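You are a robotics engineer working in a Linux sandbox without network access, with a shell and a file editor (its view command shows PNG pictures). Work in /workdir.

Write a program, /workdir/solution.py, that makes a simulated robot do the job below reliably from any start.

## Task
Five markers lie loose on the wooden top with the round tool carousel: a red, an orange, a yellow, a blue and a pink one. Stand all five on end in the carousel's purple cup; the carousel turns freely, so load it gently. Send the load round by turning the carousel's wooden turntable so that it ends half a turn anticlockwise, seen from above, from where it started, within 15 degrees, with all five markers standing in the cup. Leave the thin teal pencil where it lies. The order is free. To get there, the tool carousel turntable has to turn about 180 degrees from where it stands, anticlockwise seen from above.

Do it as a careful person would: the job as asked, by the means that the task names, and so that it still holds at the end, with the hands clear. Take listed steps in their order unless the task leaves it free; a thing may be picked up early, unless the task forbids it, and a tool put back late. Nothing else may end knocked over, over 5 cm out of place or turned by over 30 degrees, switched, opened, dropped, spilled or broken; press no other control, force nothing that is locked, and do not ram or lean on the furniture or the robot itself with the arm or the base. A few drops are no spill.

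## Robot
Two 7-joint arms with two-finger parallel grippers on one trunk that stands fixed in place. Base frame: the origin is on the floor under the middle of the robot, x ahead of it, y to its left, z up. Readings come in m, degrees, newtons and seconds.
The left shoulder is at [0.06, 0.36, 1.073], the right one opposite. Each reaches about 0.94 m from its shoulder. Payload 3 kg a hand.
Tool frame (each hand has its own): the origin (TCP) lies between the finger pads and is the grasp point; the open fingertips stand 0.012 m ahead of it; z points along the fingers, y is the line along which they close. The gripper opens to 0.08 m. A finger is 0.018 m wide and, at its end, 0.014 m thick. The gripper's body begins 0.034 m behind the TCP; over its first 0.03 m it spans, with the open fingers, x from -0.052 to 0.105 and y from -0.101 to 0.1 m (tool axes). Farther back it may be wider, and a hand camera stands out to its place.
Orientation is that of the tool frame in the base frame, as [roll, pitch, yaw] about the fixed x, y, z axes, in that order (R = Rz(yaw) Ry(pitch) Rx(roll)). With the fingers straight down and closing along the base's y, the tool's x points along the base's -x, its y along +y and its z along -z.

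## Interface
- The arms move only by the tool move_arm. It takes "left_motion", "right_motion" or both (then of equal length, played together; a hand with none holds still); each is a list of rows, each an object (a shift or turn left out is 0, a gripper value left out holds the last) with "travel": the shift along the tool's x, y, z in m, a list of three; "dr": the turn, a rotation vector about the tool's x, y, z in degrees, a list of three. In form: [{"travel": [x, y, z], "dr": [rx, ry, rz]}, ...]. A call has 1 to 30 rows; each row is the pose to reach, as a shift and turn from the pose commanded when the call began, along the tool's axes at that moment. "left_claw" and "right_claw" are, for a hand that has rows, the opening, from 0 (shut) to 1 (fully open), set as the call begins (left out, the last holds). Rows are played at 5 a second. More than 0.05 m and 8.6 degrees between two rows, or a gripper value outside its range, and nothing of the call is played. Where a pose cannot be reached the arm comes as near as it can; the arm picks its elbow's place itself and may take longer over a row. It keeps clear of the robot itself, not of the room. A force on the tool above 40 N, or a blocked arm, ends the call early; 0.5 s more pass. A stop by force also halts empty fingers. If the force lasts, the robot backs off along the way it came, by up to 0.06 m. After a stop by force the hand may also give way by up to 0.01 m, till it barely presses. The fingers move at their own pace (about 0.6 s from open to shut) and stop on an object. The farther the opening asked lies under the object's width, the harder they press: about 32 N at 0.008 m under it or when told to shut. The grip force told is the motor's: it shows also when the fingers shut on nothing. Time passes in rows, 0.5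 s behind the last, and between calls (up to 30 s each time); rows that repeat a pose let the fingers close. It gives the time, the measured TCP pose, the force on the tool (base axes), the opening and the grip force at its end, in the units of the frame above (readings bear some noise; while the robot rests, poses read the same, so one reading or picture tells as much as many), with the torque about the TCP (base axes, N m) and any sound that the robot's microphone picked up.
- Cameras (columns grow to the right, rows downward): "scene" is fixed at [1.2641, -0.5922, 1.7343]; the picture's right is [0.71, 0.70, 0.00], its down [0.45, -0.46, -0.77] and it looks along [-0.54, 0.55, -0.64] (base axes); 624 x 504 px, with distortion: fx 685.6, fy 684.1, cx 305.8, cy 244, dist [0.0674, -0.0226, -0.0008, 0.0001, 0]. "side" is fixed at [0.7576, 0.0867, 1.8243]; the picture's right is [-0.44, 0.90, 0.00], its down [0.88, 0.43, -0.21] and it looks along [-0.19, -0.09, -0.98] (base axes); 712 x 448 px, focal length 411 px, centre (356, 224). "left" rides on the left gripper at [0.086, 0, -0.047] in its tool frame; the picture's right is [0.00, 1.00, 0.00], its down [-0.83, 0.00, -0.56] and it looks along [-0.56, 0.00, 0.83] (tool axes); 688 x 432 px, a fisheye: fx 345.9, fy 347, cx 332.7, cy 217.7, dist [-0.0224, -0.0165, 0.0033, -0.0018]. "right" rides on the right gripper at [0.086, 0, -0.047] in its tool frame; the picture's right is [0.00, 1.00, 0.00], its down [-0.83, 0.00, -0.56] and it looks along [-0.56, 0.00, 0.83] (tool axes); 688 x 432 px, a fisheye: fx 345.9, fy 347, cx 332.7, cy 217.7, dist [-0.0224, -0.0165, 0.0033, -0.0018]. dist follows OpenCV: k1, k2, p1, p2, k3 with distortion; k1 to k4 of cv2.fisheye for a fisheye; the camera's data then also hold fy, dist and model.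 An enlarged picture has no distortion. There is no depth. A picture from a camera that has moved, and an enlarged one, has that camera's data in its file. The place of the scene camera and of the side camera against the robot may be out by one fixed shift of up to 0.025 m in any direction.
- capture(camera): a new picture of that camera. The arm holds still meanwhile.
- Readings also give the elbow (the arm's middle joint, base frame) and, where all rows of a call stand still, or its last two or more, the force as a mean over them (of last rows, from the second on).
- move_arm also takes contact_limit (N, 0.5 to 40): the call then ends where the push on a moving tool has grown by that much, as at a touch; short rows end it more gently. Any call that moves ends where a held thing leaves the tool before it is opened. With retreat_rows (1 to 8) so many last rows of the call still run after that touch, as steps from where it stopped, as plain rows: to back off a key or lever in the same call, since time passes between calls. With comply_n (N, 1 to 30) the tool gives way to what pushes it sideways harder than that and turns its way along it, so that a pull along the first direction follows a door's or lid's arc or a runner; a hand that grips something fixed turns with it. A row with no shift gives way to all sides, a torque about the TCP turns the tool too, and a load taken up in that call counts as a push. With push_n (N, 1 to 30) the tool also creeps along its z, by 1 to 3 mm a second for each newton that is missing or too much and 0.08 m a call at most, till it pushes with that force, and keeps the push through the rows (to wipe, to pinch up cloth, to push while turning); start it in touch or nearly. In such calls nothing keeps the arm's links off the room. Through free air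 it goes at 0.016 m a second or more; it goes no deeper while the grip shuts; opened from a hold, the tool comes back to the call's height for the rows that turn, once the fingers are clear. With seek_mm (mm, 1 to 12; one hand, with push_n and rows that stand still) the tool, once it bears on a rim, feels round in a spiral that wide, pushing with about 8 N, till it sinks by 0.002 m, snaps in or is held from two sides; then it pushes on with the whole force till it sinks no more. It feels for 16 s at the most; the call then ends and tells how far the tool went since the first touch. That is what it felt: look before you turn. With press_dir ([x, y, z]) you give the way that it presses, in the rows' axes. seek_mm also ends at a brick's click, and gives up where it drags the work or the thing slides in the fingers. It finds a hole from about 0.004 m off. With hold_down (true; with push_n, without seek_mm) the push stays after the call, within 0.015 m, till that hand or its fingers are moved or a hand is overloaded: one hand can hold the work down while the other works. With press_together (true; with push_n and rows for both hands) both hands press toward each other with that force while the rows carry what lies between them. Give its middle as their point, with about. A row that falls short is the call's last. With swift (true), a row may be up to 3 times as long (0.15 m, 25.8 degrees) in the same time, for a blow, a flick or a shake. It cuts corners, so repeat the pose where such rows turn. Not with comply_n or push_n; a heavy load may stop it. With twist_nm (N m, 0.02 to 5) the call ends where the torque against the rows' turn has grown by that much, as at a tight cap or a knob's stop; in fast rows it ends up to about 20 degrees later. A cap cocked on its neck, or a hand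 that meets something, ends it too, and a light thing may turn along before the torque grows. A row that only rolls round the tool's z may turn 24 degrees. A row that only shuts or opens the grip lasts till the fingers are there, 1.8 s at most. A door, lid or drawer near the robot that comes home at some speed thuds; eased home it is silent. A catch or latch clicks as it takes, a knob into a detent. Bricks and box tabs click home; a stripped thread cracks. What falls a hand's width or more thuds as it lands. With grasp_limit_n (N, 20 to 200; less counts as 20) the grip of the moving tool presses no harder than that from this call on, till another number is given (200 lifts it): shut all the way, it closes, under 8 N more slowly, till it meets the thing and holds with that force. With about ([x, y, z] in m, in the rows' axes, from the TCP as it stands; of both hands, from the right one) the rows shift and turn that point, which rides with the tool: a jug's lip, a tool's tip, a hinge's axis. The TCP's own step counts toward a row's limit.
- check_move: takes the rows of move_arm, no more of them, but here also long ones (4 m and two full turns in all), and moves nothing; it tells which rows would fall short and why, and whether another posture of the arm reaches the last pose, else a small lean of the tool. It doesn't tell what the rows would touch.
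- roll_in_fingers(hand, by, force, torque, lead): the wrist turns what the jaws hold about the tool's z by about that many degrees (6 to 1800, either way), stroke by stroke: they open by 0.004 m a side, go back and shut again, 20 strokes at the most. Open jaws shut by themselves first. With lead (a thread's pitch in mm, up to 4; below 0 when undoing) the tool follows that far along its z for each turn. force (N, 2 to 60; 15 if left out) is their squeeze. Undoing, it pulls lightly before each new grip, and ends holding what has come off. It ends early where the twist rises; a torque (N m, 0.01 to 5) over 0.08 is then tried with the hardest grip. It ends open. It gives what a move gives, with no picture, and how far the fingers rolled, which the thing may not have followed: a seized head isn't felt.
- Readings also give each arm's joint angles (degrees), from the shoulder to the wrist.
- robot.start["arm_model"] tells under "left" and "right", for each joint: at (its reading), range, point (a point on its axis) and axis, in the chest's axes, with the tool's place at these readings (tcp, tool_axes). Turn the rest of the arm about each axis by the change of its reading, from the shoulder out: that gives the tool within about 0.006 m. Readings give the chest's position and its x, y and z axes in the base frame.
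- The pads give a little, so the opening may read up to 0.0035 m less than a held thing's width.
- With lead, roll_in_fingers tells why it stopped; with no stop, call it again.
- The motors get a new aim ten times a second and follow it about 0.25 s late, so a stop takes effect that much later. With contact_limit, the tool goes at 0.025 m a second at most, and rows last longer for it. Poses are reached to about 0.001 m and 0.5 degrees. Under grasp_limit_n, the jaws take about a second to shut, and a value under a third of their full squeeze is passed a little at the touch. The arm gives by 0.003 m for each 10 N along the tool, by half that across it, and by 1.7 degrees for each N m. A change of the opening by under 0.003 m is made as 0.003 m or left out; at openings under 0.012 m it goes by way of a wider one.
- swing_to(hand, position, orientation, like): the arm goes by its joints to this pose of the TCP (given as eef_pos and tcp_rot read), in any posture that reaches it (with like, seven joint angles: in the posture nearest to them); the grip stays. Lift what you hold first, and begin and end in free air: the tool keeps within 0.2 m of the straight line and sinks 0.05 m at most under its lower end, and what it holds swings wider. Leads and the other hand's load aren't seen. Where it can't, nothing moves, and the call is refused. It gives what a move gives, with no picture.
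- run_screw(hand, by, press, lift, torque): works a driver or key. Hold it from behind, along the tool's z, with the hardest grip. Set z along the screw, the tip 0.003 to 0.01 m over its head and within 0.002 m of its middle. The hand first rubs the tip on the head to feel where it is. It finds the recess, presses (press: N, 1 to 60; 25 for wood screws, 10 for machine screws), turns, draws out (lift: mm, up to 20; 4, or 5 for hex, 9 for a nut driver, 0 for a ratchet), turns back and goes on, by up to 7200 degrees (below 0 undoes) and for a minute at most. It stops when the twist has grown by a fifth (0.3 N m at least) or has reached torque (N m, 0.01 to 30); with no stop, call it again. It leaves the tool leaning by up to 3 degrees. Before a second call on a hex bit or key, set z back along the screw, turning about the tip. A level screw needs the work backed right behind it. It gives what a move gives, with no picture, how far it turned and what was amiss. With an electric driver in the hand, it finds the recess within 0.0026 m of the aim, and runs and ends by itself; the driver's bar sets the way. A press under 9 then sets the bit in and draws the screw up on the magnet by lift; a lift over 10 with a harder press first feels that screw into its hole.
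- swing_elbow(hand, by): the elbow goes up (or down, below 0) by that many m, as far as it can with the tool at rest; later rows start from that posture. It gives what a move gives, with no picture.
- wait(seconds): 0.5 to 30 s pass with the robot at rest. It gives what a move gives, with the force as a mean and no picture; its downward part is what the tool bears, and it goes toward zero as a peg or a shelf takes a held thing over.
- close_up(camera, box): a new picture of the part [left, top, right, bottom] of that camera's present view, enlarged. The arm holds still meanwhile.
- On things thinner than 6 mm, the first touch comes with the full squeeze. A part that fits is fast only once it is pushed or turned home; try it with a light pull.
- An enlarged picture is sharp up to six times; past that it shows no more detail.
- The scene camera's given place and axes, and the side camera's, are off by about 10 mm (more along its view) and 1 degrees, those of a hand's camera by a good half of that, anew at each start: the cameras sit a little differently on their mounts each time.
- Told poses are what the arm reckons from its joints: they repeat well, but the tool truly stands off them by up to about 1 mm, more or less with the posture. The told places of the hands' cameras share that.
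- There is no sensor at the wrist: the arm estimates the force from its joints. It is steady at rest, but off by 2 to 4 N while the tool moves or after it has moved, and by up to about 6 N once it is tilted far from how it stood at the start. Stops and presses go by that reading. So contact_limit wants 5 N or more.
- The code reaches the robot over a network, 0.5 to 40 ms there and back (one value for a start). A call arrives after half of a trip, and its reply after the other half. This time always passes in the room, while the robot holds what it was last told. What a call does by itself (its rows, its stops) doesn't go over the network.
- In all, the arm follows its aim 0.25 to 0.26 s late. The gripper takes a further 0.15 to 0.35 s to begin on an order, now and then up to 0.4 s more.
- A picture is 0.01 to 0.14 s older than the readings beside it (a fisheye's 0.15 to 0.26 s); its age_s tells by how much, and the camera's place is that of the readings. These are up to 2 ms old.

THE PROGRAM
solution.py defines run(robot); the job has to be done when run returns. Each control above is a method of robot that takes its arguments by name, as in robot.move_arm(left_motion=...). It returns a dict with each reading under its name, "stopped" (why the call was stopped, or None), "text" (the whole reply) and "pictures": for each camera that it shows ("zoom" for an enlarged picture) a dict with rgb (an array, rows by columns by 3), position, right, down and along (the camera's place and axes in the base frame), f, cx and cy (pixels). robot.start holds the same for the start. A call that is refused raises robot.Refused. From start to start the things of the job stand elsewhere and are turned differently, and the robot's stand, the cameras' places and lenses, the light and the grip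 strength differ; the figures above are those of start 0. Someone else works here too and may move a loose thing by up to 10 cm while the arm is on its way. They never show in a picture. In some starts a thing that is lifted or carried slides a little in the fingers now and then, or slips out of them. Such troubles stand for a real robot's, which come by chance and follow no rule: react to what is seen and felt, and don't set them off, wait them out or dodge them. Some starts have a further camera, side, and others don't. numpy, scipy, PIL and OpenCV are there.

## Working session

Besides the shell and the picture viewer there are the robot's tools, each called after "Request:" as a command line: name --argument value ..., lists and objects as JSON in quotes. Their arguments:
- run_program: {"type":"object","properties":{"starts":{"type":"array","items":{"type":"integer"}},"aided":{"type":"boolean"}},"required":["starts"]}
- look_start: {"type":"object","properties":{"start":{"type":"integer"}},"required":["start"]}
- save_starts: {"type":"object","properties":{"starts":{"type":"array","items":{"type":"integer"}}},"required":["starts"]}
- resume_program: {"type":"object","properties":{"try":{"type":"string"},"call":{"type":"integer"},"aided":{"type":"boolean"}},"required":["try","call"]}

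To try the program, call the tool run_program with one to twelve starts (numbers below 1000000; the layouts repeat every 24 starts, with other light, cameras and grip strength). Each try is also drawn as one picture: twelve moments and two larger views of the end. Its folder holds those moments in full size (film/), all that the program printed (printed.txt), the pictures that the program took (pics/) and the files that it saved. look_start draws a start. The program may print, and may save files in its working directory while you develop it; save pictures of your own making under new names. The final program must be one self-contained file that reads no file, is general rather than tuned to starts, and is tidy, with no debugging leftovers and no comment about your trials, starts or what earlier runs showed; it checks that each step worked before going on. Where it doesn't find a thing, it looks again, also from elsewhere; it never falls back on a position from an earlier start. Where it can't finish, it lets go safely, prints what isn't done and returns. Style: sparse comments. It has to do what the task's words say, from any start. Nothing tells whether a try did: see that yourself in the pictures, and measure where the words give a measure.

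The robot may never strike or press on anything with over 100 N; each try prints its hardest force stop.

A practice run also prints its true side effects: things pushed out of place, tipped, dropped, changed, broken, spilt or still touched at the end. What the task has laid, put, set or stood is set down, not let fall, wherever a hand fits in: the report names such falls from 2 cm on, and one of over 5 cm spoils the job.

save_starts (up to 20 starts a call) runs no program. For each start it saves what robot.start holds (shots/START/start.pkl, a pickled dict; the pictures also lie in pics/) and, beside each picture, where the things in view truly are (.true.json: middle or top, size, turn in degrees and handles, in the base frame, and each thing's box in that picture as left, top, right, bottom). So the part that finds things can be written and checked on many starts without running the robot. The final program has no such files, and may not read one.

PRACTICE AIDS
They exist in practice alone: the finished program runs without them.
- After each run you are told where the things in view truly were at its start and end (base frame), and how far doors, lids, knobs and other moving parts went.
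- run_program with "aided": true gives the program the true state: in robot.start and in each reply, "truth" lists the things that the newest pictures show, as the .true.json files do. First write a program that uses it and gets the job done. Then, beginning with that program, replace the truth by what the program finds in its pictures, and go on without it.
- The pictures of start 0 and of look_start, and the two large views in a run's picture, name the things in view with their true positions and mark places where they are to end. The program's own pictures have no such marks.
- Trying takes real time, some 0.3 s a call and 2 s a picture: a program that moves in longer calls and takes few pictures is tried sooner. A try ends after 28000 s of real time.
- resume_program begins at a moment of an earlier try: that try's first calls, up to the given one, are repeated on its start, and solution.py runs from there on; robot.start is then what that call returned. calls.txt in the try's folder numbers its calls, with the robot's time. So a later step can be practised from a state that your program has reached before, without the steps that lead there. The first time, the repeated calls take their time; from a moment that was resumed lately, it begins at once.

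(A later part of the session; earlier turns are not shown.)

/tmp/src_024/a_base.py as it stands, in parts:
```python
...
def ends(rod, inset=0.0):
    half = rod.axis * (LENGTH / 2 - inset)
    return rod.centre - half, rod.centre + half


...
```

Request:
run_program --starts '[128,129,130,131,132,133,134,135]'

```text
start 128: the program ran to its end; ended at 312 s after 187 calls; force stops 0; side effects: none; picture: runs/026_start128/film.png
truly, at the start (base frame, m): marker middle [0.551, -0.202, 0.856], turned 21.0 degrees; empty carousel cup top [0.406, -0.11, 0.88], turned 0.0 degrees; marker middle [0.662, -0.141, 0.856], turned 75.0 degrees; marker middle [0.616, -0.04, 0.856], turned 180.0 degrees; marker middle [0.616, 0.03, 0.856], turned 180.0 degrees; marker middle [0.616, 0.1, 0.856], turned 180.0 degrees; tool carousel turntable middle [0.407, -0.041, 0.892], turned to 0.0 degrees (shut 0.0, open 360.0); eyelet press lever middle [0.759, 0.264, 1.143], turned to -0.0 degrees (shut 0.0, open 80.0); eyelet press ram middle [0.72, 0.3, 0.968], slid to -0.0 (shut -0.001, open 0.036); leather tag middle [0.61, 0.425, 0.851], turned -91.0 degrees; leather tag middle [0.675, 0.425, 0.851], turned -92.0 degrees; leather tag middle [0.74, 0.426, 0.851], turned -92.0 degrees
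truly, at the end (base frame, m): marker middle [0.419, 0.035, 0.943], turned -6.0 degrees; empty carousel cup top [0.406, 0.026, 0.88], turned -179.0 degrees; marker middle [0.389, 0.008, 0.949], turned -141.0 degrees; marker middle [0.412, 0.003, 0.949], turned 94.0 degrees; marker middle [0.419, 0.013, 0.945], turned 120.0 degrees; marker middle [0.382, 0.028, 0.949], turned 162.0 degrees; tool carousel turntable middle [0.406, -0.043, 0.892], turned to 180.5 degrees (shut 0.0, open 360.0); eyelet press lever middle [0.759, 0.264, 1.143], turned to -0.0 degrees (shut 0.0, open 80.0)
truly, parts that move: tool carousel turntable turns from 0 (shut) to 360 (open) degrees: 0 at the start, 0 to 180.5 on the way, 180.5 at the end; eyelet press lever turns from 0 (shut) to 80 (open) degrees: -0 at the start, -0 to -0 on the way, -0 at the end; eyelet press ram slides from -1 (shut) to 36 (open) mm: -0 at the start, -0 to -0 on the way, -0 at the end; reds drawer slides from 0 (shut) to 256 (open) mm: 0 at the start, 0 to 0 on the way, 0 at the end; yellows drawer slides from 0 (shut) to 256 (open) mm: 0 at the start, 0 to 0 on the way, 0 at the end; tracing drawer slides from 0 (shut) to 256 (open) mm: 0 at the start, 0 to 0 on the way, 0 at the end; prints drawer slides from 0 (shut) to 256 (open) mm: 0 at the start, 0 to 0 on the way, 0 at the end
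Done.

start 129: the program ran to its end; ended at 323 s after 192 calls; force stops 0; side effects: none; picture: runs/026_start129/film.png
truly, at the start (base frame, m): marker middle [0.629, -0.145, 0.856], turned -178.0 degrees; empty carousel cup top [0.386, -0.11, 0.88], turned 0.0 degrees; marker middle [0.596, -0.11, 0.856], turned -180.0 degrees; marker middle [0.576, -0.059, 0.856], turned -13.0 degrees; marker middle [0.596, 0.03, 0.856], turned -180.0 degrees; marker middle [0.68, 0.109, 0.856], turned 136.0 degrees; tool carousel turntable middle [0.387, -0.041, 0.892], turned to 0.0 degrees (shut 0.0, open 360.0); eyelet press lever middle [0.758, 0.264, 1.143], turned to -0.0 degrees (shut 0.0, open 80.0); eyelet press ram middle [0.72, 0.3, 0.968], slid to -0.0 (shut -0.001, open 0.036); leather tag middle [0.61, 0.425, 0.851], turned -91.0 degrees; leather tag middle [0.675, 0.425, 0.851], turned -92.0 degrees; leather tag middle [0.74, 0.426, 0.851], turned -92.0 degrees; colored pencil middle [0.786, 0.0, 0.853], turned -180.0 degrees
truly, at the end (base frame, m): marker middle [0.401, 0.016, 0.943], turned 104.0 degrees; empty carousel cup top [0.387, 0.026, 0.88], turned 180.0 degrees; marker middle [0.386, 0.047, 0.947], turned -99.0 degrees; marker middle [0.384, 0.004, 0.949], turned -128.0 degrees; marker middle [0.364, 0.019, 0.949], turned 58.0 degrees; marker middle [0.371, 0.007, 0.949], turned -132.0 degrees; tool carousel turntable middle [0.386, -0.043, 0.892], turned to 179.8 degrees (shut 0.0, open 360.0); eyelet press lever middle [0.758, 0.264, 1.143], turned to -0.0 degrees (shut 0.0, open 80.0); eyelet press ram middle [0.72, 0.3, 0.968], slid to -0.0 (shut -0.001, open 0.036)
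truly, parts that move: tool carousel turntable turns from 0 (shut) to 360 (open) degrees: 0 at the start, 0 to 179.9 on the way, 179.8 at the end; eyelet press lever turns from 0 (shut) to 80 (open) degrees: -0 at the start, -0 to -0 on the way, -0 at the end; eyelet press ram slides from -1 (shut) to 36 (open) mm: -0 at the start, -0 to -0 on the way, -0 at the end; reds drawer slides from 0 (shut) to 256 (open) mm: 0 at the start, 0 to 0 on the way, 0 at the end; yellows drawer slides from 0 (shut) to 256 (open) mm: 0 at the start, 0 to 0 on the way, 0 at the end; tracing drawer slides from 0 (shut) to 256 (open) mm: 0 at the start, 0 to 0 on the way, 0 at the end; greens drawer slides from 0 (shut) to 256 (open) mm: 0 at the start, 0 to 0 on the way, 0 at the end
Done.

start 130: the program ran to its end; ended at 349 s after 200 calls; force stops 0; side effects: none; picture: runs/026_start130/film.png
truly, at the start (base frame, m): marker middle [0.505, -0.24, 0.856], turned -154.0 degrees; empty carousel cup top [0.358, -0.16, 0.88], turned 0.0 degrees; marker middle [0.602, -0.204, 0.856], turned -82.0 degrees; marker middle [0.558, -0.106, 0.856], turned 6.0 degrees; marker middle [0.505, 0.007, 0.856], turned 63.0 degrees; marker middle [0.635, 0.052, 0.856], turned -160.0 degrees; tool carousel turntable middle [0.359, -0.091, 0.892], turned to 0.0 degrees (shut 0.0, open 360.0); eyelet press lever middle [0.758, 0.214, 1.143], turned to -0.0 degrees (shut 0.0, open 80.0); eyelet press ram middle [0.72, 0.25, 0.968], slid to -0.0 (shut -0.001, open 0.036); colored pencil middle [0.758, -0.05, 0.853], turned -180.0 degrees; reds drawer middle [0.505, -0.14, 0.738], slid to 0.0 (shut 0.0, open 0.256); leather tag middle [0.61, 0.375, 0.851], turned -91.0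 degrees; leather tag middle [0.675, 0.375, 0.851], turned -92.0 degrees
truly, at the end (base frame, m): marker middle [0.382, -0.017, 0.949], turned -174.0 degrees; empty carousel cup top [0.358, -0.024, 0.88], turned 180.0 degrees; marker middle [0.351, -0.037, 0.949], turned 112.0 degrees; marker middle [0.352, -0.001, 0.949], turned 108.0 degrees; marker middle [0.335, -0.016, 0.949], turned 156.0 degrees; marker middle [0.381, -0.032, 0.949], turned 13.0 degrees; tool carousel turntable middle [0.357, -0.093, 0.892], turned to 179.9 degrees (shut 0.0, open 360.0); eyelet press lever middle [0.758, 0.214, 1.143], turned to -0.0 degrees (shut 0.0, open 80.0)
truly, parts that move: tool carousel turntable turns from 0 (shut) to 360 (open) degrees: 0 at the start, 0 to 179.9 on the way, 179.9 at the end; eyelet press lever turns from 0 (shut) to 80 (open) degrees: -0 at the start, -0 to -0 on the way, -0 at the end; eyelet press ram slides from -1 (shut) to 36 (open) mm: -0 at the start, -0 to -0 on the way, -0 at the end; reds drawer slides from 0 (shut) to 256 (open) mm: 0 at the start, 0 to 0 on the way, 0 at the end; yellows drawer slides from 0 (shut) to 256 (open) mm: 0 at the start, 0 to 0 on the way, 0 at the end; glue drawer slides from 0 (shut) to 352 (open) mm: 0 at the start, 0 to 0 on the way, 0 at the end; tracing drawer slides from 0 (shut) to 256 (open) mm: 0 at the start, 0 to 0 on the way, 0 at the end; greens drawer slides from 0 (shut) to 256 (open) mm: 0 at the start, 0 to 0 on the way, 0 at the end
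Done.

start 131: the program ran to its end; ended at 358 s after 228 calls; force stops 0; side effects: none; picture: runs/026_start131/film.png
truly, at the start (base frame, m): marker middle [0.602, 0.101, 0.856], turned 170.0 degrees; empty carousel cup top [0.901, 0.01, 0.88], turned -180.0 degrees; marker middle [0.647, 0.001, 0.856], turned 15.0 degrees; marker middle [0.68, -0.064, 0.856], turned -173.0 degrees; marker middle [0.575, -0.147, 0.856], turned 171.0 degrees; marker middle [0.719, -0.209, 0.856], turned 40.0 degrees; tool carousel turntable middle [0.9, -0.059, 0.892], turned to 0.0 degrees (shut 0.0, open 360.0); eyelet press lever middle [0.742, -0.364, 1.143], turned to -0.0 degrees (shut 0.0, open 80.0); teaspoon middle [0.47, -0.31, 0.857], turned 0.0 degrees; eyelet press ram middle [0.78, -0.4, 0.968], slid to -0.0 (shut -0.001, open 0.036); stir stick middle [0.47, -0.4, 0.852], turned 0.0 degrees; colored pencil middle [0.501, -0.1, 0.853], turned 0.0 degrees; paint cup middle [0.44, -0.51, 0.89], turned 0.0 degrees; tracing drawer middle [0.545, -0.01, 0.738], slid to 0.0 (shut 0.0, open 0.256); mixing cup middle [0.44, -0.61, 0.89], turned 0.0 degrees; embossing heat tool switch middle [0.568, -0.73, 1.034], slid to 0.0 (shut 0.0, open 0.016)
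truly, at the end (base frame, m): marker middle [0.892, -0.116, 0.943], turned 180.0 degrees; empty carousel cup top [0.904, -0.126, 0.88], turned 3.0 degrees; marker middle [0.885, -0.14, 0.949], turned 45.0 degrees; marker middle [0.92, -0.144, 0.949], turned -34.0 degrees; marker middle [0.883, -0.128, 0.948], turned 25.0 degrees; marker middle [0.928, -0.123, 0.949], turned 37.0 degrees; tool carousel turntable middle [0.902, -0.057, 0.892], turned to 182.7 degrees (shut 0.0, open 360.0); eyelet press lever middle [0.742, -0.364, 1.143], turned to -0.0 degrees (shut 0.0, open 80.0)
truly, parts that move: tool carousel turntable turns from 0 (shut) to 360 (open) degrees: 0 at the start, -0.1 to 182.7 on the way, 182.7 at the end; eyelet press lever turns from 0 (shut) to 80 (open) degrees: -0 at the start, -0 to -0 on the way, -0 at the end; eyelet press ram slides from -1 (shut) to 36 (open) mm: -0 at the start, -0 to -0 on the way, -0 at the end; tracing drawer slides from 0 (shut) to 256 (open) mm: 0 at the start, 0 to 0 on the way, 0 at the end; embossing heat tool switch slides from 0 (shut) to 16 (open) mm: 0 at the start, 0 to 0 on the way, 0 at the end; reds drawer slides from 0 (shut) to 256 (open) mm: 0 at the start, 0 to 0 on the way, 0 at the end; yellows drawer slides from 0 (shut) to 256 (open) mm: 0 at the start, 0 to 0 on the way, 0 at the end; prints drawer slides from 0 (shut) to 256 (open) mm: 0 at the start, 0 to 0 on the way, 0 at the end
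Done.

start 132: the program ran to its end; ended at 340 s after 222 calls; force stops 0; side effects: none; picture: runs/026_start132/film.png
truly, at the start (base frame, m): marker middle [0.598, -0.169, 0.856], turned -93.0 degrees; empty carousel cup top [0.48, -0.11, 0.88], turned 0.0 degrees; marker middle [0.731, -0.153, 0.856], turned 7.0 degrees; marker middle [0.806, -0.064, 0.856], turned -9.0 degrees; marker middle [0.674, 0.033, 0.856], turned 34.0 degrees; marker middle [0.69, 0.1, 0.856], turned 180.0 degrees; tool carousel turntable middle [0.481, -0.041, 0.892], turned to 0.0 degrees (shut 0.0, open 360.0); eyelet press lever middle [0.759, 0.264, 1.143], turned to -0.0 degrees (shut 0.0, open 80.0); eyelet press ram middle [0.72, 0.3, 0.968], slid to -0.0 (shut -0.001, open 0.036); leather tag middle [0.61, 0.425, 0.851], turned -91.0 degrees; leather tag middle [0.675, 0.425, 0.851], turned -92.0 degrees; leather tag middle [0.74, 0.426, 0.851], turned -92.0 degrees
truly, at the end (base frame, m): marker middle [0.464, 0.007, 0.949], turned -139.0 degrees; empty carousel cup top [0.48, 0.026, 0.88], turned 180.0 degrees; marker middle [0.46, 0.038, 0.949], turned -37.0 degrees; marker middle [0.488, 0.004, 0.949], turned 117.0 degrees; marker middle [0.487, 0.048, 0.949], turned 63.0 degrees; marker middle [0.503, 0.018, 0.949], turned -41.0 degrees; tool carousel turntable middle [0.479, -0.043, 0.892], turned to 179.8 degrees (shut 0.0, open 360.0); eyelet press lever middle [0.759, 0.264, 1.143], turned to -0.0 degrees (shut 0.0, open 80.0); eyelet press ram middle [0.72, 0.3, 0.968], slid to -0.0 (shut -0.001, open 0.036)
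truly, parts that move: tool carousel turntable turns from 0 (shut) to 360 (open) degrees: 0 at the start, 0 to 179.8 on the way, 179.8 at the end; eyelet press lever turns from 0 (shut) to 80 (open) degrees: -0 at the start, -0 to -0 on the way, -0 at the end; eyelet press ram slides from -1 (shut) to 36 (open) mm: -0 at the start, -0 to -0 on the way, -0 at the end; reds drawer slides from 0 (shut) to 256 (open) mm: 0 at the start, 0 to 0 on the way, 0 at the end; yellows drawer slides from 0 (shut) to 256 (open) mm: 0 at the start, 0 to 0 on the way, 0 at the end; tracing drawer slides from 0 (shut) to 256 (open) mm: 0 at the start, 0 to 0 on the way, 0 at the end; prints drawer slides from 0 (shut) to 256 (open) mm: 0 at the start, 0 to 0 on the way, 0 at the end; stencils drawer slides from 0 (shut) to 256 (open) mm: 0 at the start, 0 to 0 on the way, 0 at the end
Done.

start 133: the program ran to its end; ended at 320 s after 198 calls; force stops 0; side effects: none; picture: runs/026_start133/film.png
truly, at the start (base frame, m): marker middle [0.634, -0.19, 0.856], turned -20.0 degrees; empty carousel cup top [0.522, -0.11, 0.88], turned 0.0 degrees; marker middle [0.699, -0.113, 0.856], turned -12.0 degrees; marker middle [0.7, -0.017, 0.856], turned -16.0 degrees; marker middle [0.731, 0.054, 0.856], turned 177.0 degrees; marker middle [0.732, 0.1, 0.856], turned 180.0 degrees; tool carousel turntable middle [0.523, -0.041, 0.892], turned to 0.0 degrees (shut 0.0, open 360.0); eyelet press lever middle [0.759, 0.264, 1.143], turned to -0.0 degrees (shut 0.0, open 80.0); eyelet press ram middle [0.72, 0.3, 0.968], slid to -0.0 (shut -0.001, open 0.036); leather tag middle [0.61, 0.425, 0.851], turned -91.0 degrees; leather tag middle [0.675, 0.425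, 0.851], turned -92.0 degrees; leather tag middle [0.74, 0.426, 0.851], turned -92.0 degrees
truly, at the end (base frame, m): marker middle [0.536, 0.016, 0.943], turned 8.0 degrees; empty carousel cup top [0.522, 0.026, 0.88], turned -180.0 degrees; marker middle [0.517, 0.009, 0.944], turned -62.0 degrees; marker middle [0.504, 0.023, 0.944], turned -126.0 degrees; marker middle [0.513, 0.039, 0.943], turned -18.0 degrees; marker middle [0.536, 0.036, 0.943], turned 82.0 degrees; tool carousel turntable middle [0.521, -0.043, 0.892], turned to 180.2 degrees (shut 0.0, open 360.0); eyelet press lever middle [0.759, 0.264, 1.143], turned to -0.0 degrees (shut 0.0, open 80.0); eyelet press ram middle [0.72, 0.3, 0.968], slid to -0.0 (shut -0.001, open 0.036)
truly, parts that move: tool carousel turntable turns from 0 (shut) to 360 (open) degrees: 0 at the start, 0 to 180.2 on the way, 180.2 at the end; eyelet press lever turns from 0 (shut) to 80 (open) degrees: -0 at the start, -0 to -0 on the way, -0 at the end; eyelet press ram slides from -1 (shut) to 36 (open) mm: -0 at the start, -0 to -0 on the way, -0 at the end; reds drawer slides from 0 (shut) to 256 (open) mm: 0 at the start, 0 to 0 on the way, 0 at the end; yellows drawer slides from 0 (shut) to 256 (open) mm: 0 at the start, 0 to 0 on the way, 0 at the end; tracing drawer slides from 0 (shut) to 256 (open) mm: 0 at the start, 0 to 0 on the way, 0 at the end; prints drawer slides from 0 (shut) to 256 (open) mm: 0 at the start, 0 to 0 on the way, 0 at the end; greens drawer slides from 0 (shut) to 256 (open) mm: 0 at the start, 0 to 0 on the way, 0 at the end
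Done.

start 134: the program ran to its end; ended at 338 s after 210 calls; force stops 0; side effects: none; picture: runs/026_start134/film.png
truly, at the start (base frame, m): marker middle [0.63, -0.195, 0.856], turned 176.0 degrees; empty carousel cup top [0.515, -0.11, 0.88], turned 0.0 degrees; marker middle [0.817, -0.165, 0.856], turned -5.0 degrees; marker middle [0.768, -0.063, 0.856], turned -170.0 degrees; marker middle [0.704, 0.023, 0.856], turned -139.0 degrees; marker middle [0.817, 0.126, 0.856], turned 173.0 degrees; tool carousel turntable middle [0.516, -0.041, 0.892], turned to 0.0 degrees (shut 0.0, open 360.0); eyelet press lever middle [0.758, 0.264, 1.143], turned to -0.0 degrees (shut 0.0, open 80.0); eyelet press ram middle [0.72, 0.3, 0.968], slid to -0.0 (shut -0.001, open 0.036); leather tag middle [0.675, 0.425, 0.851], turned -92.0 degrees; leather tag middle [0.61, 0.425, 0.851], turned -91.0 degrees; leather tag middle [0.74, 0.426, 0.851], turned -92.0 degrees; reds drawer middle [0.505, -0.09, 0.738], slid to 0.0 (shut 0.0, open 0.256)
truly, at the end (base frame, m): marker middle [0.532, 0.01, 0.949], turned 149.0 degrees; empty carousel cup top [0.515, 0.026, 0.88], turned -180.0 degrees; marker middle [0.502, 0.006, 0.949], turned 57.0 degrees; marker middle [0.511, 0.041, 0.949], turned -178.0 degrees; marker middle [0.534, 0.039, 0.949], turned -140.0 degrees; marker middle [0.491, 0.028, 0.949], turned -167.0 degrees; tool carousel turntable middle [0.514, -0.043, 0.892], turned to 180.1 degrees (shut 0.0, open 360.0); eyelet press lever middle [0.758, 0.264, 1.143], turned to -0.0 degrees (shut 0.0, open 80.0); eyelet press ram middle [0.72, 0.3, 0.968], slid to -0.0 (shut -0.001, open 0.036)
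truly, parts that move: tool carousel turntable turns from 0 (shut) to 360 (open) degrees: 0 at the start, 0 to 180.1 on the way, 180.1 at the end; eyelet press lever turns from 0 (shut) to 80 (open) degrees: -0 at the start, -0 to -0 on the way, -0 at the end; eyelet press ram slides from -1 (shut) to 36 (open) mm: -0 at the start, -0 to -0 on the way, -0 at the end; reds drawer slides from 0 (shut) to 256 (open) mm: 0 at the start, 0 to 0 on the way, 0 at the end; yellows drawer slides from 0 (shut) to 256 (open) mm: 0 at the start, 0 to 0 on the way, 0 at the end; tracing drawer slides from 0 (shut) to 256 (open) mm: 0 at the start, 0 to 0 on the way, 0 at the end; prints drawer slides from 0 (shut) to 256 (open) mm: 0 at the start, 0 to 0 on the way, 0 at the end; greens drawer slides from 0 (shut) to 256 (open) mm: 0 at the start, 0 to 0 on the way, 0 at the end
Done.

start 135: the program ran to its end; ended at 352 s after 213 calls; force stops 0; side effects: none; picture: runs/026_start135/film.png
truly, at the start (base frame, m): marker middle [0.678, -0.239, 0.856], turned 174.0 degrees; empty carousel cup top [0.485, -0.16, 0.88], turned 0.0 degrees; marker middle [0.753, -0.191, 0.856], turned 12.0 degrees; marker middle [0.66, -0.096, 0.856], turned 20.0 degrees; marker middle [0.72, -0.006, 0.856], turned 157.0 degrees; marker middle [0.659, 0.074, 0.856], turned -9.0 degrees; tool carousel turntable middle [0.486, -0.091, 0.892], turned to 0.0 degrees (shut 0.0, open 360.0); eyelet press lever middle [0.759, 0.214, 1.143], turned to -0.0 degrees (shut 0.0, open 80.0); eyelet press ram middle [0.72, 0.25, 0.968], slid to -0.0 (shut -0.001, open 0.036); leather tag middle [0.675, 0.375, 0.851], turned -92.0 degrees; leather tag middle [0.61, 0.375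, 0.851], turned -91.0 degrees; leather tag middle [0.74, 0.376, 0.851], turned -92.0 degrees; reds drawer middle [0.505, -0.14, 0.738], slid to 0.0 (shut 0.0, open 0.256); colored pencil middle [0.885, -0.05, 0.853], turned 180.0 degrees
truly, at the end (base frame, m): marker middle [0.497, -0.027, 0.941], turned 179.0 degrees; empty carousel cup top [0.485, -0.024, 0.88], turned -180.0 degrees; marker middle [0.491, -0.047, 0.949], turned 102.0 degrees; marker middle [0.47, -0.01, 0.949], turned 126.0 degrees; marker middle [0.464, -0.024, 0.945], turned 123.0 degrees; marker middle [0.484, -0.007, 0.943], turned 135.0 degrees; tool carousel turntable middle [0.484, -0.093, 0.892], turned to 180.1 degrees (shut 0.0, open 360.0); eyelet press lever middle [0.759, 0.214, 1.143], turned to -0.0 degrees (shut 0.0, open 80.0)
truly, parts that move: tool carousel turntable turns from 0 (shut) to 360 (open) degrees: 0 at the start, -2.9 to 180.1 on the way, 180.1 at the end; eyelet press lever turns from 0 (shut) to 80 (open) degrees: -0 at the start, -0 to -0 on the way, -0 at the end; eyelet press ram slides from -1 (shut) to 36 (open) mm: -0 at the start, -0 to -0 on the way, -0 at the end; reds drawer slides from 0 (shut) to 256 (open) mm: 0 at the start, 0 to 0 on the way, 0 at the end; yellows drawer slides from 0 (shut) to 256 (open) mm: 0 at the start, 0 to 0 on the way, 0 at the end; tracing drawer slides from 0 (shut) to 256 (open) mm: 0 at the start, 0 to 0 on the way, 0 at the end; prints drawer slides from 0 (shut) to 256 (open) mm: 0 at the start, 0 to 0 on the way, 0 at the end; greens drawer slides from 0 (shut) to 256 (open) mm: 0 at the start, 0 to 0 on the way, 0 at the end
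Done.
```

```bash
cd /workdir && python3 - <<'E'
import glob
from PIL import Image, ImageDraw
rs=sorted(glob.glob('runs/025_*')+glob.glob('runs/026_*'))
tiles=[]
for r in rs:
    fs=sorted(glob.glob(r+'/film/*.png'))
    a,b=Image.open(fs[0]).convert('RGB'),Image.open(fs[-1]).convert('RGB')
    t=Image.blend(a,b,0.65).resize((400,int(400*a.height/a.width)))
    ImageDraw.Draw(t).text((4,4),r[-3:],fill='yellow')
    tiles.append(t)
h=max(t.height for t in tiles)
m=Image.new('RGB',(1600,4*h))
for i,t in enumerate(tiles): m.paste(t,(400*(i%4),h*(i//4)))
m.save('/tmp/ends.png'); print(m.size)
E
cat runs/026_start135/calls.txt | grep -viE "^[0-9]+ [0-9.]+ s [a-z_]+$" | head
```

```text
(1600, 1000)
```

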